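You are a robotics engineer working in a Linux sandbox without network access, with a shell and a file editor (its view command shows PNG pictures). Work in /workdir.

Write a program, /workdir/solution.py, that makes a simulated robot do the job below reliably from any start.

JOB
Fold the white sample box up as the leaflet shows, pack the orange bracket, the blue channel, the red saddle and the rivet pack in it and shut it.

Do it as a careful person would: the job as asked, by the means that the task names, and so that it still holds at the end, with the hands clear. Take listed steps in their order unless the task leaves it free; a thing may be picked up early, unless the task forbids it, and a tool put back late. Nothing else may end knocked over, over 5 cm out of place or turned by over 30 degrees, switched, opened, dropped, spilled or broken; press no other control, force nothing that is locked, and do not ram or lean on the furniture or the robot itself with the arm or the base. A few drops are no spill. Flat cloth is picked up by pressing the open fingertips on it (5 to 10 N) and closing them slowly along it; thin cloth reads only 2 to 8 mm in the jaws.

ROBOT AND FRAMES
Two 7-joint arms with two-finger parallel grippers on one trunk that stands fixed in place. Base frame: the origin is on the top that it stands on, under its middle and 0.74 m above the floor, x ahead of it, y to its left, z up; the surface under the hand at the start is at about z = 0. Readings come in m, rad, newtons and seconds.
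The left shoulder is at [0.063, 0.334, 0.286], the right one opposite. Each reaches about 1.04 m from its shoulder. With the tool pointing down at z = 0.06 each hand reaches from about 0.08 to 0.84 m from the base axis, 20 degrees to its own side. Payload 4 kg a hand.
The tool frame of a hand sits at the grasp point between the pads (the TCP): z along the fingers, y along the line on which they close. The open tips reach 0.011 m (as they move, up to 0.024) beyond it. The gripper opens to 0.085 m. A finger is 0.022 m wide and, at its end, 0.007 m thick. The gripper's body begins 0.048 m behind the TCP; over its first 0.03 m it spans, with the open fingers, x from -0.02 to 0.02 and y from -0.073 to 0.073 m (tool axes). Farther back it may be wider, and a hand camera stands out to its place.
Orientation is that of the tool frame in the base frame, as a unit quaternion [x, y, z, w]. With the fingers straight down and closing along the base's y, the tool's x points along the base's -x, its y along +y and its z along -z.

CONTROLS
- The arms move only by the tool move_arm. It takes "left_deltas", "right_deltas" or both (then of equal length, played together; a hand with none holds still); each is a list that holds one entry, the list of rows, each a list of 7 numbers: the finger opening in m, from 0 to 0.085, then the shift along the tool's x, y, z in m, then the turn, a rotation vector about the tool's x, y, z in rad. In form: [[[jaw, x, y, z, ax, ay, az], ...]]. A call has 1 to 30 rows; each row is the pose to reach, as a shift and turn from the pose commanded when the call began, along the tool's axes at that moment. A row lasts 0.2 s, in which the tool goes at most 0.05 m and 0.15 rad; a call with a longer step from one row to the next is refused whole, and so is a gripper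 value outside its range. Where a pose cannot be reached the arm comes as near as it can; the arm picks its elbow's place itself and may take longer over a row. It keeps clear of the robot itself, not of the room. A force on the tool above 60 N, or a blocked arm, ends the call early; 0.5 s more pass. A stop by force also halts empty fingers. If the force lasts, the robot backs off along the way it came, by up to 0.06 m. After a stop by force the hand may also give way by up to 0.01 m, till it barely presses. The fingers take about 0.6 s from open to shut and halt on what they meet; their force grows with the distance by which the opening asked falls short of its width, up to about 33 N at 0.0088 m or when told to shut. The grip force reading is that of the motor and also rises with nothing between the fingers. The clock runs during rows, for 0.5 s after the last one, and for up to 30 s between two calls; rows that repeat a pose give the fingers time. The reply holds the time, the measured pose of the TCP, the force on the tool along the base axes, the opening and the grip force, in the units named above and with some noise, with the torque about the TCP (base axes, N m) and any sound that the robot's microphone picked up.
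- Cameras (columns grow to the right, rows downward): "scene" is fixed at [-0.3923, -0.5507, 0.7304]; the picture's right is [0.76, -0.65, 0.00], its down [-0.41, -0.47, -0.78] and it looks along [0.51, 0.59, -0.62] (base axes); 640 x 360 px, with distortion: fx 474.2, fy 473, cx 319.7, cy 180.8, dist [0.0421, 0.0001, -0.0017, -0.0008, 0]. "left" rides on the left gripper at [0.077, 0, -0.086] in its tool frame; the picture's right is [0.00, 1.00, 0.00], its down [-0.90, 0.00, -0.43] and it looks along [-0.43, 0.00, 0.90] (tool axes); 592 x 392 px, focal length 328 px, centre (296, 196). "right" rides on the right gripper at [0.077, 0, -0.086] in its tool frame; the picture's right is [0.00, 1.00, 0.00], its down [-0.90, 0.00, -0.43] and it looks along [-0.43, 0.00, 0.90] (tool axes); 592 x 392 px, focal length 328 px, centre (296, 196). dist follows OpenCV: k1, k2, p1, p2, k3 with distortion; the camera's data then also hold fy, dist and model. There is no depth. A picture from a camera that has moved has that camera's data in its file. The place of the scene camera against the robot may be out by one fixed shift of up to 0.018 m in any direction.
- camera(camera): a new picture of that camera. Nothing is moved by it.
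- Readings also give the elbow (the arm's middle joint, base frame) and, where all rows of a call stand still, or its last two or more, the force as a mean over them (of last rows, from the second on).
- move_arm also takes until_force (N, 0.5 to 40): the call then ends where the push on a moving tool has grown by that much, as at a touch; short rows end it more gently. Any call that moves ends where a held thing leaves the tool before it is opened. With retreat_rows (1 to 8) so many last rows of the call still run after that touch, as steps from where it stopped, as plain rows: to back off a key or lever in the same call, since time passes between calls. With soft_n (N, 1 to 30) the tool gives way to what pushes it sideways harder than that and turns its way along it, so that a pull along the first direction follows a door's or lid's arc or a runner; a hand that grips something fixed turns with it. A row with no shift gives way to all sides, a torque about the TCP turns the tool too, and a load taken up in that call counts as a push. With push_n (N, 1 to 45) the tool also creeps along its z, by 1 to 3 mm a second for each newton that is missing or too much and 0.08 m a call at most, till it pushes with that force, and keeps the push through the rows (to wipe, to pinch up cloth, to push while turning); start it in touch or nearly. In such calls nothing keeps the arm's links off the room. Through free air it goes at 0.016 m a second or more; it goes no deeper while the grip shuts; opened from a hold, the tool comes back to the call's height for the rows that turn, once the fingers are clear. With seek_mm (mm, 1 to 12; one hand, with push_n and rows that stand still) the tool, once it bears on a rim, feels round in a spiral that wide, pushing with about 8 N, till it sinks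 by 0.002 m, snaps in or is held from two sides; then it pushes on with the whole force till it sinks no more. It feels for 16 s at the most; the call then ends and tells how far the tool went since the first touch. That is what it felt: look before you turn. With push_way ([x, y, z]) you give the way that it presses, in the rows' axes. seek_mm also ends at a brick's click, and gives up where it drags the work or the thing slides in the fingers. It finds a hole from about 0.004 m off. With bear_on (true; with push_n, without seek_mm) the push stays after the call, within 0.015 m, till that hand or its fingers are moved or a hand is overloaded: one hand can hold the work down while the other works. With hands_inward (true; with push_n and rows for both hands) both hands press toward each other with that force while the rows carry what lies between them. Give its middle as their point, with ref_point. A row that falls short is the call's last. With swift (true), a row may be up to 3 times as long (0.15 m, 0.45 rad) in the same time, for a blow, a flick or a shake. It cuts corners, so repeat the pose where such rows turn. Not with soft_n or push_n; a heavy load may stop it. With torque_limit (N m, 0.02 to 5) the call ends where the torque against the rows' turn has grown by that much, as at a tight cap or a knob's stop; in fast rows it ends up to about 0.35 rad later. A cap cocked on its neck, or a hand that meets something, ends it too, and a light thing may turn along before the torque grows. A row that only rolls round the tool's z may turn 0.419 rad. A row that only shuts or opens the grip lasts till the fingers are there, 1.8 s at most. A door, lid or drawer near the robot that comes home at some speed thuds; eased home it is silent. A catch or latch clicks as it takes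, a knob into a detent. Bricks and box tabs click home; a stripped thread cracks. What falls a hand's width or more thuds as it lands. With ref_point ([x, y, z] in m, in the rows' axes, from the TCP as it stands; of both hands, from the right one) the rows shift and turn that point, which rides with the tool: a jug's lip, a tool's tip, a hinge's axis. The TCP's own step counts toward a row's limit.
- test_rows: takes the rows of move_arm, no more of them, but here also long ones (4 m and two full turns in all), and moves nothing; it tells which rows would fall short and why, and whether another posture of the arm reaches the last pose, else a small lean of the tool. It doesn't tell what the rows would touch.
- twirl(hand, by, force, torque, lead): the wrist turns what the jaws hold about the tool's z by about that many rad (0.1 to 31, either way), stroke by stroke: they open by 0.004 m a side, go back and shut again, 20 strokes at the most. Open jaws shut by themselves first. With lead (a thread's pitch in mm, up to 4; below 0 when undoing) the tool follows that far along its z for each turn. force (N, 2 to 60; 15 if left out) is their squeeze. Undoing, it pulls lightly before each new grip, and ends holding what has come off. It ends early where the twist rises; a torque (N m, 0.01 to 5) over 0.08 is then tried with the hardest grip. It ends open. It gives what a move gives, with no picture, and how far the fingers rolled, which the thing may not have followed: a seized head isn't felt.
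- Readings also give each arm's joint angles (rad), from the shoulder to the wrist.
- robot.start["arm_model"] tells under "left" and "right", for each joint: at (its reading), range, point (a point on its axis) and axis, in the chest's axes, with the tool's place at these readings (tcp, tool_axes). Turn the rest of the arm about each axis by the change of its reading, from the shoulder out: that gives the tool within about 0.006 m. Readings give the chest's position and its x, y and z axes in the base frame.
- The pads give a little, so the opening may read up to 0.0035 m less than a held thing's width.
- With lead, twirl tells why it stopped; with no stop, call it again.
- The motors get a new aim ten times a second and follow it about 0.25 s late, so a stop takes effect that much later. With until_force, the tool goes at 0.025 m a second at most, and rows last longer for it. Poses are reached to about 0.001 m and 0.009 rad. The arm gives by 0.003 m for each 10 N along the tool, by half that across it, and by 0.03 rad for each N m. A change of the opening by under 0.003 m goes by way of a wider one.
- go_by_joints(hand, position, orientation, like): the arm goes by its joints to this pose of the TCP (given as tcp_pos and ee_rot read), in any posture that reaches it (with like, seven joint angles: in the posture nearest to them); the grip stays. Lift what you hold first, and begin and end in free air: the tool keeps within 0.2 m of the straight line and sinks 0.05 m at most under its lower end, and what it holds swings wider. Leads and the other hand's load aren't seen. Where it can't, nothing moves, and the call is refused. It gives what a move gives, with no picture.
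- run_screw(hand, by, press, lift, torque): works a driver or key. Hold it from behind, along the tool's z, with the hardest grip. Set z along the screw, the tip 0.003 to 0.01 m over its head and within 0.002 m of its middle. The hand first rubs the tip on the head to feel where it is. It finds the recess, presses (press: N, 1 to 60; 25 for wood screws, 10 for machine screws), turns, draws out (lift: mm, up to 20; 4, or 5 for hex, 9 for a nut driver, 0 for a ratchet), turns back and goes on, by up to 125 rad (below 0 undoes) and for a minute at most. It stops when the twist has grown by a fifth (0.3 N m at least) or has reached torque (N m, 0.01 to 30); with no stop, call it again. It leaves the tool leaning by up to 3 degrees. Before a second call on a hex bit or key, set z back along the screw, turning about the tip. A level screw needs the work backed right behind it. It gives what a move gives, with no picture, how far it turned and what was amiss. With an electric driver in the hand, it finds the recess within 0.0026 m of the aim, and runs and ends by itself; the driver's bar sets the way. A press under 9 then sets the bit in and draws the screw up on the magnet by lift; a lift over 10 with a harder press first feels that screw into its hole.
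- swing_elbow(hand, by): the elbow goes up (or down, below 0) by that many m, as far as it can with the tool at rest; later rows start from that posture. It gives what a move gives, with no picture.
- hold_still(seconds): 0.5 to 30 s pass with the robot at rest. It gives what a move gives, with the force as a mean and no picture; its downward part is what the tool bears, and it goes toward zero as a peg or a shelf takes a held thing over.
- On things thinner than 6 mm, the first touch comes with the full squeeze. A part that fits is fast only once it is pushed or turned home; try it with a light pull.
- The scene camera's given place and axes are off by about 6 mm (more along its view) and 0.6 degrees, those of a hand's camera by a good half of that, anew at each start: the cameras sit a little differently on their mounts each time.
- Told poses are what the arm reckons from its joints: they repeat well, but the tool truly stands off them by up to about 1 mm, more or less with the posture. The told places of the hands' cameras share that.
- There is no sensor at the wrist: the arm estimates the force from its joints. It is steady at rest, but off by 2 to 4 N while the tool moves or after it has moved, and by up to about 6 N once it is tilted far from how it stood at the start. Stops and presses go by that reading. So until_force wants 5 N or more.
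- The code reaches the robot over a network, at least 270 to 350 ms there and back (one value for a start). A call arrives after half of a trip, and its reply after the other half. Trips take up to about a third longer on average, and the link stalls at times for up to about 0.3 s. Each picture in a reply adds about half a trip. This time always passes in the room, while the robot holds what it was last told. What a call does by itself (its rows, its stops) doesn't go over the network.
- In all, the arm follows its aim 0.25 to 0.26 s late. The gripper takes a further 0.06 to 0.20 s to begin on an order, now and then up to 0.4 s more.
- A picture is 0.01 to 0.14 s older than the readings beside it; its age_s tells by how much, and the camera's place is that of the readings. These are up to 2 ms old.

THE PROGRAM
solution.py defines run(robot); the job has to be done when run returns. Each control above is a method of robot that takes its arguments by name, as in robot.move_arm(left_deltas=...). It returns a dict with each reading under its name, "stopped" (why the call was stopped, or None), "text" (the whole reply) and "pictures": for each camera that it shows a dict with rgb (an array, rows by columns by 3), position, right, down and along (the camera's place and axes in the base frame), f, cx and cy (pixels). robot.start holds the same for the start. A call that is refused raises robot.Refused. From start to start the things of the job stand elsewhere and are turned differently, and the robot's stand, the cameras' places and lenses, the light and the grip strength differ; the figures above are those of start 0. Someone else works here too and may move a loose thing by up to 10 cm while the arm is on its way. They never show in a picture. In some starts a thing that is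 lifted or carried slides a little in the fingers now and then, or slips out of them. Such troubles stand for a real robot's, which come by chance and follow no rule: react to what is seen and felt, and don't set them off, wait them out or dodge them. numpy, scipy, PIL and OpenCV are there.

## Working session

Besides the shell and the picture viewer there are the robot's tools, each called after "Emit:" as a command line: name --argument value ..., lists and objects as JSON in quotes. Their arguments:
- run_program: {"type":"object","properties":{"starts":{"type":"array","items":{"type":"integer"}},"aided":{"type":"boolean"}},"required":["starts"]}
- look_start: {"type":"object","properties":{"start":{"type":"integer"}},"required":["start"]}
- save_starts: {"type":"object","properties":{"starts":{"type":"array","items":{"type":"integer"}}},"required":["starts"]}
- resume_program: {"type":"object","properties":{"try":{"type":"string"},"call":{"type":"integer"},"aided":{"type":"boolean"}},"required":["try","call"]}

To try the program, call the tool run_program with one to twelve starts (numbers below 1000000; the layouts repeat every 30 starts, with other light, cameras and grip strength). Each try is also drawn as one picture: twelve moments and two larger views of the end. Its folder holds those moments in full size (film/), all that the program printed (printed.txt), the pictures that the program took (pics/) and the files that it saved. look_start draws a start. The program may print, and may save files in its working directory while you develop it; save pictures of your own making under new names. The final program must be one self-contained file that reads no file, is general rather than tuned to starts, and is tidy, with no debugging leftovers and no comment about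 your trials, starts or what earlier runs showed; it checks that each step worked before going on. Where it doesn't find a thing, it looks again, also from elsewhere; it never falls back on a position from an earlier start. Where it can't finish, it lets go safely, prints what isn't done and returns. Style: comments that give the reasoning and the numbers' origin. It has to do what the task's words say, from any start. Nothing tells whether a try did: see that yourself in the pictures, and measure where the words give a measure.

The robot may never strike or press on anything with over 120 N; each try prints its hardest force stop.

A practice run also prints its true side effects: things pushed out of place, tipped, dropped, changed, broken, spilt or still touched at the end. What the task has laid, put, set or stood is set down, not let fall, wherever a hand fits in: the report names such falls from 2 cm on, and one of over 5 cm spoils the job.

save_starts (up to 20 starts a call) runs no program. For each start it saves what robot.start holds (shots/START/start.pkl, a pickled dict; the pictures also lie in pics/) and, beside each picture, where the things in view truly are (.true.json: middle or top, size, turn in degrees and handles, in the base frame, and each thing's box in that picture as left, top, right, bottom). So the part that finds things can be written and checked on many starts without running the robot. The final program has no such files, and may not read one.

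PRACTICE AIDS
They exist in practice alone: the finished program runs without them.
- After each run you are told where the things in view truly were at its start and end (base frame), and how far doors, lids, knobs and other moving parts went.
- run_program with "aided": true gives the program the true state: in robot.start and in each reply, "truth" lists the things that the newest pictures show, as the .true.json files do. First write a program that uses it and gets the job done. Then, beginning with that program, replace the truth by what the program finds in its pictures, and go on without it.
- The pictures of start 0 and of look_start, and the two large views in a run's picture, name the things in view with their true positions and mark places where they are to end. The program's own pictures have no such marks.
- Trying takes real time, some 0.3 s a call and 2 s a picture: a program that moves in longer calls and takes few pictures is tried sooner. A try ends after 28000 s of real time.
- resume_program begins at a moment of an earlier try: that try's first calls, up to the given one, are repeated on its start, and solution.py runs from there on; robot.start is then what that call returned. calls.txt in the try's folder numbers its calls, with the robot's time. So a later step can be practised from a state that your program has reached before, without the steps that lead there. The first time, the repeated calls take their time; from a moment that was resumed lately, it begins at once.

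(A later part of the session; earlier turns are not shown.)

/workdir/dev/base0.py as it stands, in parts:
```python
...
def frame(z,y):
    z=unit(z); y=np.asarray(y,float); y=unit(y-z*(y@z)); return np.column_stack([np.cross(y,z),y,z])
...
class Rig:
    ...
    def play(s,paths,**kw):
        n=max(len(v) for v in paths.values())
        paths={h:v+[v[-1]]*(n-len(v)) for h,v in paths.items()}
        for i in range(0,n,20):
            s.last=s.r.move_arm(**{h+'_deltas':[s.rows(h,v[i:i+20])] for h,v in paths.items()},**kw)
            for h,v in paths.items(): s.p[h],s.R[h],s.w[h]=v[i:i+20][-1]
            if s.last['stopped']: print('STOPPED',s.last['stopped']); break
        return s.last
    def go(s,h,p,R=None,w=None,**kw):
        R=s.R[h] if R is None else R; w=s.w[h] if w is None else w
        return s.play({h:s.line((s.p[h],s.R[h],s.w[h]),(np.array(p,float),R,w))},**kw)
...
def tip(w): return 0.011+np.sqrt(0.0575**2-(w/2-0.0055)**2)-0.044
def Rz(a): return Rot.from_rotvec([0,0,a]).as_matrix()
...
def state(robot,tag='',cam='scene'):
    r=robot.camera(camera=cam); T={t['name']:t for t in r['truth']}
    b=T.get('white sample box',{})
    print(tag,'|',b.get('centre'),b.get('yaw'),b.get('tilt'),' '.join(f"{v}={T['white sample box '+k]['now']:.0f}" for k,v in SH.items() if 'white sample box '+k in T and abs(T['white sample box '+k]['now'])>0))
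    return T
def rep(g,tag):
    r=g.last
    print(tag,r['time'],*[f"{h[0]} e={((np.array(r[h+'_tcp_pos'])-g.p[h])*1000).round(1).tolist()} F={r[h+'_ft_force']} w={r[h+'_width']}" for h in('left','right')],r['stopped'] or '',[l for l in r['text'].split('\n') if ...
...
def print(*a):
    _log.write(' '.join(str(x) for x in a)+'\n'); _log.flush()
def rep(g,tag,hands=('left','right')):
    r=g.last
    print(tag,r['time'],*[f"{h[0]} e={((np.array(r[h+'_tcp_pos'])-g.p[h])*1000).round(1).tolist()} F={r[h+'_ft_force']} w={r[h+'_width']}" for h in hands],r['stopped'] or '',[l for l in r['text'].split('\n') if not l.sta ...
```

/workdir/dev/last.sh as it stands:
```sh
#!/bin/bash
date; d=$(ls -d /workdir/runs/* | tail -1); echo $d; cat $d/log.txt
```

```bash
/workdir/dev/last.sh
```

```text
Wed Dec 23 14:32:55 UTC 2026
/workdir/runs/007_start3
hold 7.9 l e=[-0.2, -0.3, -0.0] F=[-0.9, -0.1, -0.2] w=0.0 r e=[-1.1, -0.4, 4.8] F=[0.0, -2.1, 11.1] w=0.0  
== back 15 3.6234666314352904
table 11.5 l e=[-0.7, -0.2, -0.0] F=[0.0, 0.1, 0.3] w=0.0  
edge 134 12.6 l e=[0.4, -0.7, 0.2] F=[-0.1, 0.1, -0.5] w=0.0  
edge 132 13.7 l e=[0.1, 0.2, 0.2] F=[0.4, -0.1, -0.2] w=0.0  
edge | [0.256, -0.02, 0.002] 83.0 0 
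arc 16.2 l e=[0.3, 0.2, -0.2] F=[-0.2, -0.8, -1.3] w=0.0  
15 | [0.256, -0.02, 0.002] 83.0 0 
free | [0.256, -0.02, 0.002] 83.0 0 
== pad 15 1.811733315717645
table 22.1 l e=[-0.2, 0.0, 0.2] F=[0.1, 0.0, -1.0] w=0.0399  
edge 134 23.1 l e=[-0.1, -0.5, 0.8] F=[0.4, 1.5, 0.6] w=0.0399  
edge 132 24.2 l e=[0.2, 1.3, 1.0] F=[0.5, 2.6, 2.6] w=0.0405  
edge | [0.256, -0.02, 0.002] 83.0 0 RB=0
arc 26.9 l e=[-0.0, 0.2, 0.1] F=[0.4, -0.4, -0.9] w=0.0399  
15 | [0.256, -0.02, 0.002] 83.0 0 RB=0
free | [0.256, -0.02, 0.002] 83.0 0 RB=0
== x 0 -0.0
table 34.8 l e=[0.2, 0.1, 0.3] F=[0.2, -0.6, 0.2] w=0.0  
edge 134 35.9 l e=[0.3, 1.4, 0.1] F=[2.2, 3.3, 0.4] w=0.0  
edge 132 36.9 l e=[0.4, 3.2, 0.1] F=[2.3, 7.0, 1.5] w=0.0  
edge | [0.256, -0.02, 0.002] 83.0 0 RB=0
arc 39.6 l e=[-0.5, 3.8, -1.5] F=[1.0, 5.7, -2.5] w=0.0  
15 | [0.255, -0.02, 0.002] 83.0 0 RS=11 RB=0
free | [0.255, -0.02, 0.002] 83.0 0 RB=0
== x 10 3.820259908672468
table 45.4 l e=[0.2, 0.1, 0.0] F=[-1.0, 0.1, -0.3] w=0.0  
edge 134 46.5 l e=[-0.1, 0.0, -0.2] F=[-0.7, 0.3, -0.4] w=0.0  
edge 132 47.6 l e=[-0.2, -0.4, 0.0] F=[-0.5, 0.1, -0.2] w=0.0  
edge | [0.255, -0.02, 0.002] 83.0 0 RB=0
arc 50.0 l e=[0.1, -0.4, -0.3] F=[-0.6, -0.5, -0.1] w=0.0  
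15 | [0.255, -0.02, 0.002] 83.0 0 RB=0
free | [0.255, -0.02, 0.002] 83.0 0 RB=0
== x -10 1.48860379470304e-16
table 56.1 l e=[0.9, -0.4, -0.2] F=[-0.3, 0.5, 1.3] w=0.0  
edge 134 57.3 l e=[-0.3, 1.8, 0.0] F=[-0.2, 4.7, 0.8] w=0.0  
edge 132 58.4 l e=[-0.1, 3.6, 0.0] F=[0.6, 7.6, 1.6] w=0.0  
edge | [0.255, -0.02, 0.002] 83.0 0 RB=0
arc 60.7 l e=[-0.1, 3.7, -1.7] F=[1.6, 6.2, -2.2] w=0.0  
15 | [0.255, -0.02, 0.002] 83.0 0 RS=11 RB=0
free | [0.255, -0.02, 0.002] 83.0 0 RB=0
```

```bash
cd /workdir && cat dev/base0.py > solution.py; cat >> solution.py <<'E'
def run(robot):
    g=Rig(robot)
    o=np.array([0.2557,-0.0199,0]); B=Rz(np.radians(172.5))
    def P(t,R,w=0,off=(0,0)): 
        R=B@R; return (o+B@(np.array(t)/1000)-R@np.array([off[0],off[1],tip(w)]),R,w)
    H=frame([0.3,-0.3,-1],[0,-1,0])
    h='left'; L=[h]
    R=frame([0,0,-1],[-1,0,0])
    if R[1,0]<0: R=R@Rz(np.pi)
    off=(0.011,0); w=0
    Q=lambda v,z:P([0,-v,z],R,w,off)
    g.go(h,*Q(150,100))
    g.go('right',*P([0,70,100],H))
    g.go('right',*P([0,70,12],H))
    g.go('right',*P([0,70,1],H)); rep(g,f'hold')
    g.go(h,*Q(140,3)); g.go(h,*Q(140,-.5)); g.go(h,*Q(132,-.3))
    arc=lambda t:Q(96.5+35.5*np.cos(np.radians(t)),35.5*np.sin(np.radians(t)))
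    for a in (15,30,45,60):
        g.play({h:[arc(t) for t in np.arange(a-12,a+1,3)]}); rep(g,'arc',L)
        state(robot,a,h)
    g.go(h,*Q(145,30)); state(robot,'free',h)
    for v,z in ((105,10),(98,20),(85,22),(75,22),(70,14),(65,8)):
        g.go(h,*Q(145,z if v>100 else 22)); 
        g.go(h,*Q(v,z if v>100 else 22))
        g.go(h,*Q(v,z)); rep(g,f'push {v}',L)
        state(robot,'pushed',h)
        g.go(h,*Q(v,22))
        g.go(h,*Q(145,22))
        state(robot,'free',h)
        if v in (85,65):
            robot.hold_still(seconds=20)
            state(robot,'free 20s',h)
            g.go(h,*Q(v,22)); g.go(h,*Q(v,z))
            robot.hold_still(seconds=15)
            state(robot,'held 15s',h)
            g.go(h,*Q(v,22)); g.go(h,*Q(145,22))
            state(robot,'free',h)
E
```

```text
(no output)
```

Emit:
run_program --starts '[3]' --aided true

```text
start 3: the program ran to its end; ended at 154 s after 77 calls; force stops 0; side effects: pk box is still touched; picture: runs/008_start3/film.png
truly, at the start (base frame, m): white sample box middle [0.256, -0.02, 0.002], turned 83.0 degrees; orange bracket middle [0.185, -0.377, 0.014], turned -85.0 degrees; white sample box inside top [0.254, -0.02, 0.003], turned 83.0 degrees; blue channel middle [0.055, -0.24, 0.012], turned -4.0 degrees; red saddle middle [0.157, 0.201, 0.012], turned -139.0 degrees; rivet pack middle [0.337, -0.237, 0.012], turned 158.0 degrees; white sample box inner wall middle [0.379, -0.036, 0.002], turned to 0.0 degrees (shut 90.0, open 0.0); white sample box wall top middle [0.357, -0.033, 0.002], turned to -0.0 degrees (shut 90.0, open 0.0); white sample box front wall middle [0.334, -0.03, 0.002], turned to -0.0 degrees (shut 90.0, open 0.0); white sample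 box right front ear middle [0.35, 0.085, 0.002], turned to 0.0 degrees (shut 90.0, open 0.0); white sample box left front ear middle [0.32, -0.145, 0.002], turned to 0.0 degrees (shut 90.0, open 0.0); white sample box right side middle [0.271, 0.095, 0.002], turned to 0.0 degrees (shut 90.0, open 0.0); white sample box left side middle [0.241, -0.135, 0.002], turned to 0.0 degrees (shut 90.0, open 0.0); white sample box back wall middle [0.178, -0.01, 0.002], turned to -0.0 degrees (shut 90.0, open 0.0); white sample box right back ear middle [0.193, 0.105, 0.002], turned to 0.0 degrees (shut 90.0, open 0.0); white sample box left back ear middle [0.163, -0.125, 0.002], turned to 0.0 degrees (shut 90.0, open 0.0)
truly, at the end (base frame, m): white sample box middle [0.255, -0.02, 0.002], turned 83.0 degrees; orange bracket middle [0.185, -0.377, 0.014], turned -85.0 degrees; white sample box inside top [0.254, -0.02, 0.003], turned 83.0 degrees; blue channel middle [0.055, -0.24, 0.012], turned -4.0 degrees; red saddle middle [0.157, 0.201, 0.012], turned -139.0 degrees; rivet pack middle [0.337, -0.237, 0.012], turned 158.0 degrees; white sample box left side middle [0.242, -0.136, 0.002], turned to 1.3 degrees (shut 90.0, open 0.0); white sample box right side middle [0.269, 0.095, 0.003], turned to 5.6 degrees (shut 90.0, open 0.0); white sample box left front ear middle [0.321, -0.145, 0.002], turned to 0.0 degrees (shut 90.0, open 0.0); white sample box left back ear middle [0.164, -0.126, 0.002], turned to 0.0 degrees (shut 90.0, open 0.0); white sample box right front ear middle [0.348, 0.086, 0.003], turned to -0.0 degrees (shut 90.0, open 0.0); white sample box right back ear middle [0.191, 0.104, 0.003], turned to 0.0 degrees (shut 90.0, open 0.0); white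 sample box front wall middle [0.333, -0.029, 0.002], turned to 0.1 degrees (shut 90.0, open 0.0); white sample box back wall middle [0.177, -0.011, 0.002], turned to 0.1 degrees (shut 90.0, open 0.0); white sample box wall top middle [0.356, -0.032, 0.002], turned to -0.0 degrees (shut 90.0, open 0.0); white sample box inner wall middle [0.378, -0.035, 0.002], turned to -0.0 degrees (shut 90.0, open 0.0)
truly, parts that move: white sample box inner wall turns from 90 (shut) to 0 (open) degrees: 0 at the start, 0 to 0 on the way, -0 at the end; white sample box wall top turns from 90 (shut) to 0 (open) degrees: -0 at the start, -0 to -0 on the way, -0 at the end; white sample box front wall turns from 90 (shut) to 0 (open) degrees: -0 at the start, -0 to 0.1 on the way, 0.1 at the end; white sample box right front ear turns from 90 (shut) to 0 (open) degrees: 0 at the start, 0 to 0 on the way, -0 at the end; white sample box left front ear turns from 90 (shut) to 0 (open) degrees: 0 at the start, 0 to 0.1 on the way, 0 at the end; white sample box right side turns from 90 (shut) to 0 (open) degrees: 0 at the start, 0 to 12.9 on the way, 5.6 at the end; white sample box left side turns from 90 (shut) to 0 (open) degrees: 0 at the start, 0 to 1.9 on the way, 1.3 at the end; white sample box back wall turns from 90 (shut) to 0 (open) degrees: -0 at the start, -0 to 0.6 on the way, 0.1 at the end
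```

```bash
/workdir/dev/last.sh
```

```text
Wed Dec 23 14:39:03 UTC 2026
/workdir/runs/008_start3
hold 8.8 l e=[-0.2, -0.2, 0.4] F=[-0.1, 0.1, -0.6] w=0.0 r e=[-0.4, 0.1, 4.6] F=[1.6, -1.9, 11.7] w=0.0  
arc 14.5 l e=[-1.0, 3.4, -1.3] F=[0.2, 5.1, -2.0] w=0.0  
15 | [0.255, -0.02, 0.003] 83.0 1 LS=1 RS=8 FW=0 BW=0
arc 17.0 l e=[-1.3, 5.1, -1.9] F=[0.7, 9.2, -2.2] w=0.0  
30 | [0.255, -0.021, 0.005] 83.0 2 LS=2 RS=13 LF=0 LB=0 FW=0 BW=1
arc 19.5 l e=[0.4, -0.7, 0.6] F=[-0.2, -0.1, -0.4] w=0.0  
45 | [0.255, -0.022, 0.002] 83.0 0 LS=1 RS=6 LF=0 LB=0 FW=0 BW=0
arc 22.1 l e=[-0.3, -0.1, 0.3] F=[0.3, 1.0, -1.1] w=0.0  
60 | [0.255, -0.022, 0.002] 83.0 0 LS=1 RS=6 LF=0 LB=0 FW=0 BW=0
free | [0.255, -0.022, 0.002] 83.0 0 LS=1 RS=6 LF=0 LB=0 FW=0 BW=0
push 105 27.6 l e=[0.2, 0.1, 0.5] F=[-0.2, -0.5, -0.7] w=0.0  
pushed | [0.255, -0.021, 0.002] 83.0 0 LS=1 RS=6 LF=0 LB=0 FW=0 BW=0
free | [0.255, -0.021, 0.002] 83.0 0 LS=1 RS=6 LF=0 LB=0 FW=0 BW=0
push 98 34.4 l e=[-0.3, -0.2, 0.5] F=[0.3, -0.4, 0.1] w=0.0  
pushed | [0.255, -0.021, 0.002] 83.0 0 LS=1 RS=6 LF=0 LB=0 FW=0 BW=0
free | [0.255, -0.021, 0.002] 83.0 0 LS=1 RS=6 LF=0 LB=0 FW=0 BW=0
push 85 41.4 l e=[0.1, -0.5, 0.1] F=[-0.6, 0.3, -0.3] w=0.0  
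pushed | [0.255, -0.021, 0.002] 83.0 0 LS=1 RS=6 LF=0 LB=0 FW=0 BW=0
free | [0.255, -0.021, 0.002] 83.0 0 LS=1 RS=6 LF=0 LB=0 FW=0 BW=0
free 20s | [0.255, -0.021, 0.002] 83.0 0 LS=1 RS=6 LF=0 LB=0 FW=0 BW=0
held 15s | [0.255, -0.021, 0.002] 83.0 0 LS=1 RS=6 LF=0 LB=0 FW=0 BW=0
free | [0.255, -0.021, 0.002] 83.0 0 LS=1 RS=6 LF=0 FW=0 BW=0
push 75 91.6 l e=[-0.3, 0.1, 0.2] F=[0.4, -0.6, -0.4] w=0.0  
pushed | [0.255, -0.02, 0.002] 83.0 0 LS=1 RS=6 LF=0 FW=0 BW=0
free | [0.255, -0.02, 0.002] 83.0 0 LS=1 RS=6 FW=0 BW=0
push 70 98.6 l e=[0.0, -0.5, -0.2] F=[0.8, -0.6, -0.2] w=0.0  
pushed | [0.255, -0.02, 0.002] 83.0 0 LS=1 RS=6 FW=0 BW=0
free | [0.255, -0.02, 0.002] 83.0 0 LS=1 RS=6 FW=0 BW=0
push 65 106.0 l e=[0.3, -0.2, -0.0] F=[0.1, -0.6, -0.5] w=0.0  
pushed | [0.255, -0.02, 0.002] 83.0 0 LS=1 RS=6 FW=0 BW=0
free | [0.255, -0.02, 0.002] 83.0 0 LS=1 RS=6 FW=0 BW=0
free 20s | [0.255, -0.02, 0.002] 83.0 0 LS=1 RS=6 FW=0 BW=0
held 15s | [0.255, -0.02, 0.002] 83.0 0 LS=1 RS=6 FW=0 BW=0
free | [0.255, -0.02, 0.002] 83.0 0 LS=1 RS=6 FW=0 BW=0
```

```bash
cd /workdir && python3 - <<'E'
s=open('/workdir/solution.py').read()
s=s.replace("[0,70,","[0,10,").replace("[0,10,1]","[0,10,0]").replace("H=frame([0.3,-0.3,-1]","H=frame([0.3,-0.5,-1]")
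s=s.replace("for a in (15,30,45,60):","for a in (60,):").replace("np.arange(a-12,a+1,3)","np.arange(6,a+1,6)")
open('/workdir/solution.py','w').write(s)
E
```

```text
(no output)
```

Emit:
run_program --starts '[3]' --aided true

```text
start 3: the program ran to its end; ended at 147 s after 71 calls; force stops 0; side effects: pk box is still touched; picture: runs/009_start3/film.png
truly, at the start (base frame, m): white sample box middle [0.256, -0.02, 0.002], turned 83.0 degrees; orange bracket middle [0.185, -0.377, 0.014], turned -85.0 degrees; white sample box inside top [0.254, -0.02, 0.003], turned 83.0 degrees; blue channel middle [0.055, -0.24, 0.012], turned -4.0 degrees; red saddle middle [0.157, 0.201, 0.012], turned -139.0 degrees; rivet pack middle [0.337, -0.237, 0.012], turned 158.0 degrees; white sample box inner wall middle [0.379, -0.036, 0.002], turned to 0.0 degrees (shut 90.0, open 0.0); white sample box wall top middle [0.357, -0.033, 0.002], turned to -0.0 degrees (shut 90.0, open 0.0); white sample box front wall middle [0.334, -0.03, 0.002], turned to -0.0 degrees (shut 90.0, open 0.0); white sample box right front ear middle [0.35, 0.085, 0.002], turned to 0.0 degrees (shut 90.0, open 0.0); white sample box left front ear middle [0.32, -0.145, 0.002], turned to 0.0 degrees (shut 90.0, open 0.0); white sample box right side middle [0.271, 0.095, 0.002], turned to 0.0 degrees (shut 90.0, open 0.0); white sample box left side middle [0.241, -0.135, 0.002], turned to 0.0 degrees (shut 90.0, open 0.0); white sample box back wall middle [0.178, -0.01, 0.002], turned to -0.0 degrees (shut 90.0, open 0.0); white sample box right back ear middle [0.193, 0.105, 0.002], turned to 0.0 degrees (shut 90.0, open 0.0); white sample box left back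 ear middle [0.163, -0.125, 0.002], turned to 0.0 degrees (shut 90.0, open 0.0)
truly, at the end (base frame, m): white sample box middle [0.256, -0.019, 0.002], turned 83.0 degrees; orange bracket middle [0.185, -0.377, 0.014], turned -85.0 degrees; white sample box inside top [0.254, -0.019, 0.003], turned 83.0 degrees; blue channel middle [0.055, -0.24, 0.012], turned -4.0 degrees; red saddle middle [0.157, 0.201, 0.012], turned -139.0 degrees; rivet pack middle [0.337, -0.237, 0.012], turned 158.0 degrees; white sample box right side middle [0.27, 0.096, 0.003], turned to 3.5 degrees (shut 90.0, open 0.0); white sample box front wall middle [0.334, -0.029, 0.002], turned to 0.0 degrees (shut 90.0, open 0.0); white sample box back wall middle [0.177, -0.01, 0.002], turned to 0.1 degrees (shut 90.0, open 0.0); white sample box right front ear middle [0.349, 0.086, 0.003], turned to -0.0 degrees (shut 90.0, open 0.0); white sample box right back ear middle [0.193, 0.105, 0.003], turned to 0.0 degrees (shut 90.0, open 0.0); white sample box left side middle [0.241, -0.135, 0.002], turned to 0.1 degrees (shut 90.0, open 0.0); white sample box wall top middle [0.356, -0.032, 0.002], turned to -0.0 degrees (shut 90.0, open 0.0); white sample box inner wall middle [0.379, -0.035, 0.002], turned to -0.0 degrees (shut 90.0, open 0.0); white sample box left front ear middle [0.32, -0.144, 0.002], turned to 0.0 degrees (shut 90.0, open 0.0); white sample box left back ear middle [0.164, -0.125, 0.002], turned to 0.1 degrees (shut 90.0, open 0.0)
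truly, parts that move: white sample box inner wall turns from 90 (shut) to 0 (open) degrees: 0 at the start, 0 to 0 on the way, -0 at the end; white sample box wall top turns from 90 (shut) to 0 (open) degrees: -0 at the start, -0 to -0 on the way, -0 at the end; white sample box front wall turns from 90 (shut) to 0 (open) degrees: -0 at the start, -0 to -0 on the way, 0 at the end; white sample box right front ear turns from 90 (shut) to 0 (open) degrees: 0 at the start, 0 to 0 on the way, -0 at the end; white sample box left front ear turns from 90 (shut) to 0 (open) degrees: 0 at the start, 0 to 0 on the way, 0 at the end; white sample box right side turns from 90 (shut) to 0 (open) degrees: 0 at the start, 0 to 3.5 on the way, 3.5 at the end; white sample box left side turns from 90 (shut) to 0 (open) degrees: 0 at the start, 0 to 0.1 on the way, 0.1 at the end; white sample box back wall turns from 90 (shut) to 0 (open) degrees: -0 at the start, -0 to 0.1 on the way, 0.1 at the end
```

```bash
/workdir/dev/last.sh
```

```text
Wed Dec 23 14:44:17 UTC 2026
/workdir/runs/009_start3
hold 9.0 l e=[-0.2, -0.2, 0.4] F=[-0.3, 0.4, -0.6] w=0.0 r e=[-0.6, 0.0, 5.8] F=[1.1, -3.6, 16.6] w=0.0  
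arc 15.8 l e=[0.5, -0.3, 0.1] F=[-0.7, -0.9, -1.5] w=0.0  
60 | [0.255, -0.02, 0.002] 83.0 0 RS=3
free | [0.255, -0.02, 0.002] 83.0 0 RS=3
push 105 21.2 l e=[-0.3, -0.6, 0.4] F=[0.8, -0.4, 0.1] w=0.0  
pushed | [0.255, -0.02, 0.002] 83.0 0 RS=3
free | [0.255, -0.02, 0.002] 83.0 0 RS=3
push 98 28.0 l e=[-0.3, -0.4, -0.0] F=[0.6, -0.3, 0.1] w=0.0  
pushed | [0.255, -0.02, 0.002] 83.0 0 RS=3
free | [0.255, -0.02, 0.002] 83.0 0 RS=3
push 85 35.0 l e=[-0.7, -0.2, 0.1] F=[-0.6, -0.8, 0.2] w=0.0  
pushed | [0.255, -0.02, 0.002] 83.0 0 RS=3
free | [0.255, -0.02, 0.002] 83.0 0 RS=3
free 20s | [0.255, -0.02, 0.002] 83.0 0 LS=0 RS=3 BW=0
held 15s | [0.255, -0.02, 0.002] 83.0 0 LS=0 RS=4 LB=0 BW=0
free | [0.255, -0.02, 0.002] 83.0 0 LS=0 RS=4 LB=0 BW=0
push 75 85.2 l e=[-0.3, -0.2, -0.3] F=[0.2, 0.5, 0.2] w=0.0  
pushed | [0.256, -0.02, 0.002] 83.0 0 LS=0 RS=4 LB=0 BW=0
free | [0.256, -0.02, 0.002] 83.0 0 LS=0 RS=4 LB=0 BW=0
push 70 92.5 l e=[-0.1, -0.9, -0.0] F=[0.6, 0.3, 1.2] w=0.0  
pushed | [0.256, -0.02, 0.002] 83.0 0 LS=0 RS=4 LB=0 BW=0
free | [0.256, -0.02, 0.002] 83.0 0 LS=0 RS=4 LB=0 BW=0
push 65 99.8 l e=[-0.1, -0.5, 0.3] F=[-0.8, -0.8, 0.3] w=0.0  
pushed | [0.256, -0.02, 0.002] 83.0 0 LS=0 RS=4 LB=0 BW=0
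free | [0.256, -0.02, 0.002] 83.0 0 LS=0 RS=4 LB=0 BW=0
free 20s | [0.256, -0.019, 0.002] 83.0 0 LS=0 RS=4 LB=0 BW=0
held 15s | [0.256, -0.019, 0.002] 83.0 0 LS=0 RS=4 LB=0 BW=0
free | [0.256, -0.019, 0.002] 83.0 0 LS=0 RS=4 LB=0 BW=0
```

```bash
cd /workdir && cat dev/base0.py > solution.py; cat >> solution.py <<'E'
def run(robot):
    g=Rig(robot)
    o=np.array([0.2557,-0.0199,0]); B=Rz(np.radians(172.5))
    def P(t,R,w=0,off=(0,0)): 
        R=B@R; return (o+B@(np.array(t)/1000)-R@np.array([off[0],off[1],tip(w)]),R,w)
    H=frame([0.3,-0.5,-1],[0,-1,0])
    h='left'; L=[h]
    R=frame([0,0,-1],[-1,0,0])
    if R[1,0]<0: R=R@Rz(np.pi)
    off=(0.011,0); w=0
    Q=lambda v,z:P([0,-v,z],R,w,off)
    g.go(h,*Q(150,100))
    g.go('right',*P([0,10,100],H))
    g.go('right',*P([0,10,12],H))
    g.go('right',*P([0,10,0],H)); rep(g,f'hold')
    ang=lambda T:T['white sample box right side']['now']
    for r,step in ((32.5,6),(32.5,3),(30,3),(35.5,2)):
        print('==',r,step)
        g.go(h,*Q(140,10)); g.go(h,*Q(140,-.5)); rep(g,'table',L); g.go(h,*Q(96.5+r,-.3)); rep(g,'edge')
        arc=lambda t:Q(96.5+r*np.cos(np.radians(t)),r*np.sin(np.radians(t)))
        for a in (12,30,60):
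            g.play({h:[arc(t) for t in np.arange({12:0,30:12,60:30}[a]+step,a+1,step)]}); rep(g,'arc',L)
            now=ang(state(robot,a,h))
            if now<a/2-2: break
        if now>40: break
        g.go(h,*Q(120,40)); g.go(h,*Q(120,2)); g.go(h,*Q(120,10))
    else: return
    g.go(h,*Q(145,30)); state(robot,'free',h)
    for v,z in ((105,10),(98,20),(85,22),(75,22),(70,14),(65,8)):
        g.go(h,*Q(145,z if v>100 else 22)); 
        g.go(h,*Q(v,z if v>100 else 22))
        g.go(h,*Q(v,z)); rep(g,f'push {v}',L)
        state(robot,'pushed',h)
        g.go(h,*Q(v,22))
        g.go(h,*Q(145,22))
        state(robot,'free',h)
        if v in (85,65):
            robot.hold_still(seconds=10)
            state(robot,'free 10s',h)
            g.go(h,*Q(v,22)); g.go(h,*Q(v,z))
            robot.hold_still(seconds=10)
            state(robot,'held 10s',h)
            g.go(h,*Q(v,22)); g.go(h,*Q(145,22))
            state(robot,'free',h)
E
```

```text
(no output)
```

Emit:
run_program --starts '[3]' --aided true

```text
start 3: the program ran to its end; ended at 120 s after 75 calls; force stops 1, the hardest at 60 N; side effects: pk box is still touched; picture: runs/010_start3/film.png
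truly, at the start (base frame, m): white sample box middle [0.256, -0.02, 0.002], turned 83.0 degrees; orange bracket middle [0.185, -0.377, 0.014], turned -85.0 degrees; white sample box inside top [0.254, -0.02, 0.003], turned 83.0 degrees; blue channel middle [0.055, -0.24, 0.012], turned -4.0 degrees; red saddle middle [0.157, 0.201, 0.012], turned -139.0 degrees; rivet pack middle [0.337, -0.237, 0.012], turned 158.0 degrees; white sample box inner wall middle [0.379, -0.036, 0.002], turned to 0.0 degrees (shut 90.0, open 0.0); white sample box wall top middle [0.357, -0.033, 0.002], turned to -0.0 degrees (shut 90.0, open 0.0); white sample box front wall middle [0.334, -0.03, 0.002], turned to -0.0 degrees (shut 90.0, open 0.0); white sample box right front ear middle [0.35, 0.085, 0.002], turned to 0.0 degrees (shut 90.0, open 0.0); white sample box left front ear middle [0.32, -0.145, 0.002], turned to 0.0 degrees (shut 90.0, open 0.0); white sample box right side middle [0.271, 0.095, 0.002], turned to 0.0 degrees (shut 90.0, open 0.0); white sample box left side middle [0.241, -0.135, 0.002], turned to 0.0 degrees (shut 90.0, open 0.0); white sample box back wall middle [0.178, -0.01, 0.002], turned to -0.0 degrees (shut 90.0, open 0.0); white sample box right back ear middle [0.193, 0.105, 0.002], turned to 0.0 degrees (shut 90.0, open 0.0); white sample box left back ear middle [0.163, -0.125, 0.002], turned to 0.0 degrees (shut 90.0, open 0.0)
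truly, at the end (base frame, m): white sample box middle [0.253, -0.03, 0.002], turned 84.0 degrees; orange bracket middle [0.185, -0.377, 0.014], turned -85.0 degrees; white sample box inside top [0.252, -0.03, 0.003], turned 84.0 degrees; blue channel middle [0.055, -0.24, 0.012], turned -4.0 degrees; red saddle middle [0.157, 0.201, 0.012], turned -139.0 degrees; rivet pack middle [0.337, -0.237, 0.012], turned 158.0 degrees; white sample box front wall middle [0.332, -0.038, 0.002], turned to 0.1 degrees (shut 90.0, open 0.0); white sample box right side middle [0.265, 0.085, 0.008], turned to 17.8 degrees (shut 90.0, open 0.0); white sample box back wall middle [0.175, -0.022, 0.002], turned to 0.0 degrees (shut 90.0, open 0.0); white sample box wall top middle [0.355, -0.041, 0.002], turned to -0.0 degrees (shut 90.0, open 0.0); white sample box left side middle [0.241, -0.146, 0.002], turned to 0.2 degrees (shut 90.0, open 0.0); white sample box right front ear middle [0.345, 0.076, 0.007], turned to 0.0 degrees (shut 90.0, open 0.0); white sample box right back ear middle [0.188, 0.092, 0.007], turned to 0.0 degrees (shut 90.0, open 0.0); white sample box inner wall middle [0.377, -0.043, 0.002], turned to -0.0 degrees (shut 90.0, open 0.0); white sample box left front ear middle [0.321, -0.154, 0.002], turned to 0.1 degrees (shut 90.0, open 0.0); white sample box left back ear middle [0.164, -0.137, 0.002], turned to 0.5 degrees (shut 90.0, open 0.0)
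truly, parts that move: white sample box inner wall turns from 90 (shut) to 0 (open) degrees: 0 at the start, 0 to 0 on the way, -0 at the end; white sample box wall top turns from 90 (shut) to 0 (open) degrees: -0 at the start, -0 to -0 on the way, -0 at the end; white sample box front wall turns from 90 (shut) to 0 (open) degrees: -0 at the start, -0 to 0.1 on the way, 0.1 at the end; white sample box right front ear turns from 90 (shut) to 0 (open) degrees: 0 at the start, 0 to 0 on the way, 0 at the end; white sample box left front ear turns from 90 (shut) to 0 (open) degrees: 0 at the start, 0 to 0.1 on the way, 0.1 at the end; white sample box right side turns from 90 (shut) to 0 (open) degrees: 0 at the start, 0 to 51.8 on the way, 17.8 at the end; white sample box left side turns from 90 (shut) to 0 (open) degrees: 0 at the start, 0 to 0.2 on the way, 0.2 at the end; white sample box back wall turns from 90 (shut) to 0 (open) degrees: -0 at the start, -0 to 0.1 on the way, 0 at the end
```

```bash
/workdir/dev/last.sh
```

```text
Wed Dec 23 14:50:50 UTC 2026
/workdir/runs/010_start3
hold 9.0 l e=[-0.2, -0.2, 0.4] F=[-0.3, 0.4, -0.6] w=0.0 r e=[-0.6, 0.0, 5.8] F=[1.1, -3.6, 16.6] w=0.0  
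== 32.5 6
table 11.8 l e=[-0.2, 0.1, 0.1] F=[0.1, -0.2, 0.3] w=0.0  
edge 12.9 l e=[-0.5, 5.1, 0.3] F=[3.5, 12.0, 1.7] w=0.0 r e=[-0.8, -0.5, 5.8] F=[0.4, -4.9, 17.0] w=0.0  
arc 14.2 l e=[-0.6, 5.1, -1.2] F=[3.1, 10.4, -1.1] w=0.0  
12 | [0.255, -0.021, 0.002] 83.0 0 RS=8
arc 16.3 l e=[-1.3, 6.1, -1.2] F=[1.7, 11.1, -0.6] w=0.0  
30 | [0.255, -0.021, 0.002] 83.0 0 RS=23
arc 18.8 l e=[-1.1, 6.4, 2.6] F=[0.1, 13.0, 8.5] w=0.0  
60 | [0.255, -0.022, 0.002] 83.0 0 RS=52 LB=0 BW=0
free | [0.255, -0.022, 0.002] 83.0 0 RS=23 LB=0 BW=0
STOPPED stopped in row 1 (right hand): the force on the tool passed its limit at 60 N (the readings are from after the stop); the commanded pose is now the measured one
push 105 24.4 l e=[2.4, 25.0, -0.1] F=[-0.5, -0.7, -1.3] w=0.0  ['stops so far: 1, the hardest at 60 N']
pushed | [0.254, -0.03, 0.002] 84.0 0 LS=0 RS=24 LF=0 LB=0 FW=0 BW=0
free | [0.254, -0.03, 0.002] 84.0 0 LS=0 RS=24 LF=0 LB=0 FW=0
push 98 31.3 l e=[2.3, 24.7, -0.1] F=[0.2, 1.6, -0.1] w=0.0  ['stops so far: 1, the hardest at 60 N']
pushed | [0.254, -0.03, 0.002] 84.0 0 LS=0 RS=24 LF=0 LB=0 FW=0
free | [0.254, -0.03, 0.002] 84.0 0 LS=0 RS=24 LF=0 LB=0 FW=0
push 85 38.4 l e=[2.4, 24.8, -0.1] F=[0.2, 0.7, 0.1] w=0.0  ['stops so far: 1, the hardest at 60 N']
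pushed | [0.254, -0.03, 0.002] 84.0 0 LS=0 RS=24 LF=0 LB=0 FW=0
free | [0.254, -0.03, 0.002] 84.0 0 LS=0 RS=24 LF=0 LB=0 FW=0
free 10s | [0.254, -0.03, 0.002] 84.0 0 LS=0 RS=24 LF=0 LB=0 FW=0
held 10s | [0.254, -0.03, 0.002] 84.0 0 LS=0 RS=24 LF=0 LB=0 FW=0
free | [0.254, -0.03, 0.002] 84.0 0 LS=0 RS=24 LF=0 LB=0 FW=0
push 75 73.6 l e=[2.6, 25.1, -0.1] F=[-0.2, 0.1, -0.8] w=0.0  ['stops so far: 1, the hardest at 60 N']
pushed | [0.254, -0.03, 0.002] 84.0 0 LS=0 RS=24 LF=0 LB=0 FW=0
free | [0.254, -0.03, 0.002] 84.0 0 LS=0 RS=24 LF=0 LB=0 FW=0
push 70 80.7 l e=[2.7, 24.7, 0.1] F=[0.7, 0.4, 0.3] w=0.0  ['stops so far: 1, the hardest at 60 N']
pushed | [0.254, -0.03, 0.002] 84.0 0 LS=0 RS=20 LF=0 LB=0 FW=0
free | [0.254, -0.03, 0.002] 84.0 0 LS=0 RS=20 LF=0 LB=0 FW=0
push 65 87.9 l e=[2.3, 25.4, -0.0] F=[-0.1, -0.3, 0.9] w=0.0  ['stops so far: 1, the hardest at 60 N']
pushed | [0.253, -0.03, 0.002] 84.0 0 LS=0 RS=12 LF=0 LB=0 FW=0
free | [0.253, -0.03, 0.002] 84.0 0 LS=0 RS=18 LF=0 LB=0 FW=0
free 10s | [0.253, -0.03, 0.002] 84.0 0 LS=0 RS=18 LF=0 LB=0 FW=0
held 10s | [0.253, -0.03, 0.002] 84.0 0 LS=0 RS=12 LF=0 LB=0 FW=0
free | [0.253, -0.03, 0.002] 84.0 0 LS=0 RS=18 LF=0 LB=0 FW=0
```

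```bash
cd /workdir && python3 - <<'E'
s=open('/workdir/solution.py').read()
s=s[:s.index("    for r,step in")]
s+='''
    g.go(h,*Q(140,10)); g.go(h,*Q(140,-.5)); g.go(h,*Q(96.5+32.5,-.3))
    def arc(t,r): return Q(96.5+r*np.cos(np.radians(t)),r*np.sin(np.radians(t)))
    g.play({h:[arc(t,np.interp(t,[0,25,50],[32.5,33.5,37])) for t in range(5,76,5)]}); rep(g,'arc',L)
    state(robot,'pushed',h)
    g.go(h,*Q(145,36)); now=ang(state(robot,'free',h))
    for a,wait in ((90,0),(90,0),(90,10),(110,0),(130,0),(130,10),(150,0),(165,0)):
        g.go(h,*Q(140,22))
        g.go(h,*Q(96.5+40*np.cos(np.radians(now))+3,22))
        path=[Q(96.5+39*np.cos(np.radians(t))+1.5,22+39*(np.sin(np.radians(t))-np.sin(np.radians(now)))*0.8) for t in np.arange(now,90,6)]
        path+=[arc(t,30) for t in np.arange(90,a+1,5)]
        g.play({h:path})
        if wait: robot.hold_still(seconds=wait)
        rep(g,f'push {a} {wait}',L)
        state(robot,'pushed',h)
        g.play({h:[arc(t,30) for t in np.arange(a,89,-10)]+[Q(140,30)]})
        now=ang(state(robot,'free',h))
        if wait or a>160:
            robot.hold_still(seconds=20)
            now=ang(state(robot,'free 20s',h))
'''
open('/workdir/solution.py','w').write(s)
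E
```

```text
(no output)
```

Emit:
run_program --starts '[3]' --aided true

```text
start 3: the program ran to its end; ended at 190 s after 71 calls; force stops 0; side effects: pk box is still touched; picture: runs/011_start3/film.png
truly, at the start (base frame, m): white sample box middle [0.256, -0.02, 0.002], turned 83.0 degrees; orange bracket middle [0.185, -0.377, 0.014], turned -85.0 degrees; white sample box inside top [0.254, -0.02, 0.003], turned 83.0 degrees; blue channel middle [0.055, -0.24, 0.012], turned -4.0 degrees; red saddle middle [0.157, 0.201, 0.012], turned -139.0 degrees; rivet pack middle [0.337, -0.237, 0.012], turned 158.0 degrees; white sample box inner wall middle [0.379, -0.036, 0.002], turned to 0.0 degrees (shut 90.0, open 0.0); white sample box wall top middle [0.357, -0.033, 0.002], turned to -0.0 degrees (shut 90.0, open 0.0); white sample box front wall middle [0.334, -0.03, 0.002], turned to -0.0 degrees (shut 90.0, open 0.0); white sample box right front ear middle [0.35, 0.085, 0.002], turned to 0.0 degrees (shut 90.0, open 0.0); white sample box left front ear middle [0.32, -0.145, 0.002], turned to 0.0 degrees (shut 90.0, open 0.0); white sample box right side middle [0.271, 0.095, 0.002], turned to 0.0 degrees (shut 90.0, open 0.0); white sample box left side middle [0.241, -0.135, 0.002], turned to 0.0 degrees (shut 90.0, open 0.0); white sample box back wall middle [0.178, -0.01, 0.002], turned to -0.0 degrees (shut 90.0, open 0.0); white sample box right back ear middle [0.193, 0.105, 0.002], turned to 0.0 degrees (shut 90.0, open 0.0); white sample box left back ear middle [0.163, -0.125, 0.002], turned to 0.0 degrees (shut 90.0, open 0.0)
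truly, at the end (base frame, m): white sample box middle [0.256, -0.02, 0.002], turned 83.0 degrees; orange bracket middle [0.185, -0.377, 0.014], turned -85.0 degrees; white sample box inside top [0.254, -0.02, 0.003], turned 83.0 degrees; blue channel middle [0.055, -0.24, 0.012], turned -4.0 degrees; red saddle middle [0.157, 0.201, 0.012], turned -139.0 degrees; rivet pack middle [0.337, -0.237, 0.012], turned 158.0 degrees; white sample box right side middle [0.269, 0.095, 0.006], turned to 13.3 degrees (shut 90.0, open 0.0); white sample box front wall middle [0.334, -0.029, 0.002], turned to 0.0 degrees (shut 90.0, open 0.0); white sample box back wall middle [0.177, -0.01, 0.002], turned to 0.1 degrees (shut 90.0, open 0.0); white sample box right front ear middle [0.349, 0.085, 0.006], turned to -0.0 degrees (shut 90.0, open 0.0); white sample box right back ear middle [0.192, 0.104, 0.006], turned to 0.0 degrees (shut 90.0, open 0.0); white sample box left side middle [0.242, -0.135, 0.002], turned to 0.1 degrees (shut 90.0, open 0.0); white sample box wall top middle [0.356, -0.032, 0.002], turned to -0.0 degrees (shut 90.0, open 0.0); white sample box inner wall middle [0.379, -0.035, 0.002], turned to -0.0 degrees (shut 90.0, open 0.0); white sample box left front ear middle [0.321, -0.144, 0.002], turned to 0.0 degrees (shut 90.0, open 0.0); white sample box left back ear middle [0.164, -0.125, 0.002], turned to 0.1 degrees (shut 90.0, open 0.0)
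truly, parts that move: white sample box inner wall turns from 90 (shut) to 0 (open) degrees: 0 at the start, 0 to 0 on the way, -0 at the end; white sample box wall top turns from 90 (shut) to 0 (open) degrees: -0 at the start, -0 to -0 on the way, -0 at the end; white sample box front wall turns from 90 (shut) to 0 (open) degrees: -0 at the start, -0 to -0 on the way, 0 at the end; white sample box right front ear turns from 90 (shut) to 0 (open) degrees: 0 at the start, 0 to 0 on the way, -0 at the end; white sample box left front ear turns from 90 (shut) to 0 (open) degrees: 0 at the start, 0 to 0 on the way, 0 at the end; white sample box right side turns from 90 (shut) to 0 (open) degrees: 0 at the start, 0 to 13.3 on the way, 13.3 at the end; white sample box left side turns from 90 (shut) to 0 (open) degrees: 0 at the start, 0 to 0.1 on the way, 0.1 at the end; white sample box back wall turns from 90 (shut) to 0 (open) degrees: -0 at the start, -0 to 0.1 on the way, 0.1 at the end
```

```bash
/workdir/dev/last.sh
```

```text
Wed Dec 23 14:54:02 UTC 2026
/workdir/runs/011_start3
hold 9.0 l e=[-0.2, -0.2, 0.4] F=[-0.3, 0.4, -0.6] w=0.0 r e=[-0.6, 0.0, 5.8] F=[1.1, -3.6, 16.6] w=0.0  
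arc 16.8 l e=[0.0, -0.1, -0.1] F=[-0.6, 0.3, -0.9] w=0.0  
pushed | [0.255, -0.021, 0.002] 83.0 0 RS=13
free | [0.255, -0.021, 0.002] 83.0 0 RS=13
push 90 0 24.8 l e=[-0.6, 0.2, -0.3] F=[-0.1, -0.2, -0.1] w=0.0  
pushed | [0.255, -0.021, 0.002] 83.0 0 RS=13
free | [0.255, -0.021, 0.002] 83.0 0 RS=13 BW=0
push 90 0 33.2 l e=[-0.0, 0.0, -0.1] F=[1.3, -0.7, -0.4] w=0.0  
pushed | [0.255, -0.021, 0.002] 83.0 0 RS=13 BW=0
free | [0.255, -0.021, 0.002] 83.0 0 RS=13 BW=0
push 90 10 41.7 l e=[-0.0, -0.1, 0.1] F=[-0.7, 0.4, 0.0] w=0.0  
pushed | [0.255, -0.021, 0.002] 83.0 0 LS=0 RS=13 LB=0 BW=0
free | [0.255, -0.021, 0.002] 83.0 0 LS=0 RS=13 LB=0 BW=0
free 20s | [0.255, -0.02, 0.002] 83.0 0 LS=0 RS=13 LB=0 BW=0
push 110 0 83.2 l e=[-0.4, -0.4, -0.2] F=[-0.7, 0.2, 0.0] w=0.0  
pushed | [0.255, -0.02, 0.002] 83.0 0 LS=0 RS=13 LB=0 BW=0
free | [0.255, -0.02, 0.002] 83.0 0 LS=0 RS=13 LB=0 BW=0
push 130 0 94.7 l e=[0.2, -0.2, -0.6] F=[0.7, 0.0, 0.2] w=0.0  
pushed | [0.255, -0.02, 0.002] 83.0 0 LS=0 RS=13 LB=0 BW=0
free | [0.255, -0.02, 0.002] 83.0 0 LS=0 RS=13 LB=0 BW=0
push 130 10 106.5 l e=[0.1, -0.3, -0.0] F=[0.5, -0.4, 0.1] w=0.0  
pushed | [0.255, -0.02, 0.002] 83.0 0 LS=0 RS=13 LB=0 BW=0
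free | [0.255, -0.02, 0.002] 83.0 0 LS=0 RS=13 LB=0 BW=0
free 20s | [0.255, -0.02, 0.002] 83.0 0 LS=0 RS=13 LB=0 BW=0
push 150 0 151.3 l e=[0.1, -0.3, -0.1] F=[-0.1, -1.5, 0.2] w=0.0  
pushed | [0.255, -0.02, 0.002] 83.0 0 LS=0 RS=13 LB=0 BW=0
free | [0.255, -0.02, 0.002] 83.0 0 LS=0 RS=13 LB=0 BW=0
push 165 0 164.9 l e=[-0.1, 0.0, -0.0] F=[-0.7, -0.4, -0.6] w=0.0  
pushed | [0.255, -0.02, 0.002] 83.0 0 LS=0 RS=13 LB=0 BW=0
free | [0.255, -0.02, 0.002] 83.0 0 LS=0 RS=13 LB=0 BW=0
free 20s | [0.256, -0.02, 0.002] 83.0 0 LS=0 RS=13 LB=0 BW=0
```

```bash
cd /workdir && python3 - <<'E'
s=open('/workdir/solution.py').read()
s=s[:s.index("    g.go(h,*Q(140,10)); g.go(h,*Q(140,-.5)); g.go(h,*Q(96.5+32.5,-.3))")]
s+='''
    S=lambda t:np.sin(np.radians(t)); C=lambda t:np.cos(np.radians(t))
    def arc(t,r): return Q(96.5+r*C(t),r*S(t))
    def lift(now,to,z0,pre):
        g.go(h,*Q(142,max(10,z0))); g.go(h,*Q(142,z0)); g.go(h,*Q(96.5+39*C(now)+1.5*S(now)-pre,z0))
        return [Q(96.5+39*C(t)+1.5*S(t)-pre*np.interp(t,[25,60],[1,0.2]),z0+39*(S(t)-S(now))) for t in np.arange(now,to+1,4)]
    now=0
    for to,pre in ((24,6.5),(44,4),(68,3)):
        g.play({h:lift(now,to,-0.3,pre)}); rep(g,'arc',L)
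        state(robot,'pushed',h)
        g.go(h,*Q(145,8)); now=ang(state(robot,'free',h))
    for a,wait in ((90,0),(90,0),(90,10),(110,0),(130,0),(130,10),(150,0),(165,0)):
        if now<25: return
        path=lift(now,90,39*S(now)-12,1)
        path+=[arc(t,27) for t in np.arange(90,a+1,5)]
        g.play({h:path})
        if wait: robot.hold_still(seconds=wait)
        rep(g,f'push {a} {wait}',L)
        state(robot,'pushed',h)
        g.play({h:[arc(t,27) for t in np.arange(a,89,-10)]+[Q(140,27)]})
        now=ang(state(robot,'free',h))
        if wait or a>160:
            robot.hold_still(seconds=20)
            now=ang(state(robot,'free 20s',h))
'''
open('/workdir/solution.py','w').write(s)
E
```

```text
(no output)
```

Emit:
run_program --starts '[3]' --aided true

```text
start 3: the program ran to its end; ended at 204 s after 89 calls; force stops 0; side effects: pk box is still touched; picture: runs/012_start3/film.png
truly, at the start (base frame, m): white sample box middle [0.256, -0.02, 0.002], turned 83.0 degrees; orange bracket middle [0.185, -0.377, 0.014], turned -85.0 degrees; white sample box inside top [0.254, -0.02, 0.003], turned 83.0 degrees; blue channel middle [0.055, -0.24, 0.012], turned -4.0 degrees; red saddle middle [0.157, 0.201, 0.012], turned -139.0 degrees; rivet pack middle [0.337, -0.237, 0.012], turned 158.0 degrees; white sample box inner wall middle [0.379, -0.036, 0.002], turned to 0.0 degrees (shut 90.0, open 0.0); white sample box wall top middle [0.357, -0.033, 0.002], turned to -0.0 degrees (shut 90.0, open 0.0); white sample box front wall middle [0.334, -0.03, 0.002], turned to -0.0 degrees (shut 90.0, open 0.0); white sample box right front ear middle [0.35, 0.085, 0.002], turned to 0.0 degrees (shut 90.0, open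 0.0); white sample box left front ear middle [0.32, -0.145, 0.002], turned to 0.0 degrees (shut 90.0, open 0.0); white sample box right side middle [0.271, 0.095, 0.002], turned to 0.0 degrees (shut 90.0, open 0.0); white sample box left side middle [0.241, -0.135, 0.002], turned to 0.0 degrees (shut 90.0, open 0.0); white sample box back wall middle [0.178, -0.01, 0.002], turned to -0.0 degrees (shut 90.0, open 0.0); white sample box right back ear middle [0.193, 0.105, 0.002], turned to 0.0 degrees (shut 90.0, open 0.0); white sample box left back ear middle [0.163, -0.125, 0.002], turned to 0.0 degrees (shut 90.0, open 0.0)
truly, at the end (base frame, m): white sample box middle [0.255, -0.02, 0.002], turned 83.0 degrees; orange bracket middle [0.185, -0.377, 0.014], turned -85.0 degrees; white sample box inside top [0.254, -0.02, 0.003], turned 83.0 degrees; blue channel middle [0.055, -0.24, 0.012], turned -4.0 degrees; red saddle middle [0.157, 0.201, 0.012], turned -139.0 degrees; rivet pack middle [0.337, -0.237, 0.012], turned 158.0 degrees; white sample box right side middle [0.267, 0.076, 0.021], turned to 88.4 degrees (shut 90.0, open 0.0); white sample box front wall middle [0.334, -0.03, 0.002], turned to 0.0 degrees (shut 90.0, open 0.0); white sample box back wall middle [0.177, -0.011, 0.002], turned to 0.1 degrees (shut 90.0, open 0.0); white sample box right front ear middle [0.344, 0.08, 0.021], turned to -33.0 degrees (shut 90.0, open 0.0); white sample box right back ear middle [0.195, 0.097, 0.02], turned to -33.1 degrees (shut 90.0, open 0.0); white sample box left side middle [0.241, -0.136, 0.002], turned to 0.1 degrees (shut 90.0, open 0.0); white sample box wall top middle [0.356, -0.033, 0.002], turned to -0.0 degrees (shut 90.0, open 0.0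); white sample box inner wall middle [0.379, -0.035, 0.002], turned to -0.0 degrees (shut 90.0, open 0.0); white sample box left front ear middle [0.321, -0.145, 0.002], turned to 0.0 degrees (shut 90.0, open 0.0); white sample box left back ear middle [0.164, -0.126, 0.002], turned to 0.1 degrees (shut 90.0, open 0.0)
truly, parts that move: white sample box inner wall turns from 90 (shut) to 0 (open) degrees: 0 at the start, 0 to 0 on the way, -0 at the end; white sample box wall top turns from 90 (shut) to 0 (open) degrees: -0 at the start, -0 to -0 on the way, -0 at the end; white sample box front wall turns from 90 (shut) to 0 (open) degrees: -0 at the start, -0 to -0 on the way, 0 at the end; white sample box right front ear turns from 90 (shut) to 0 (open) degrees: 0 at the start, -45.7 to 0 on the way, -33 at the end; white sample box left front ear turns from 90 (shut) to 0 (open) degrees: 0 at the start, 0 to 0 on the way, 0 at the end; white sample box right side turns from 90 (shut) to 0 (open) degrees: 0 at the start, 0 to 151.9 on the way, 88.4 at the end; white sample box left side turns from 90 (shut) to 0 (open) degrees: 0 at the start, 0 to 0.1 on the way, 0.1 at the end; white sample box back wall turns from 90 (shut) to 0 (open) degrees: -0 at the start, -0 to 0.2 on the way, 0.1 at the end
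```

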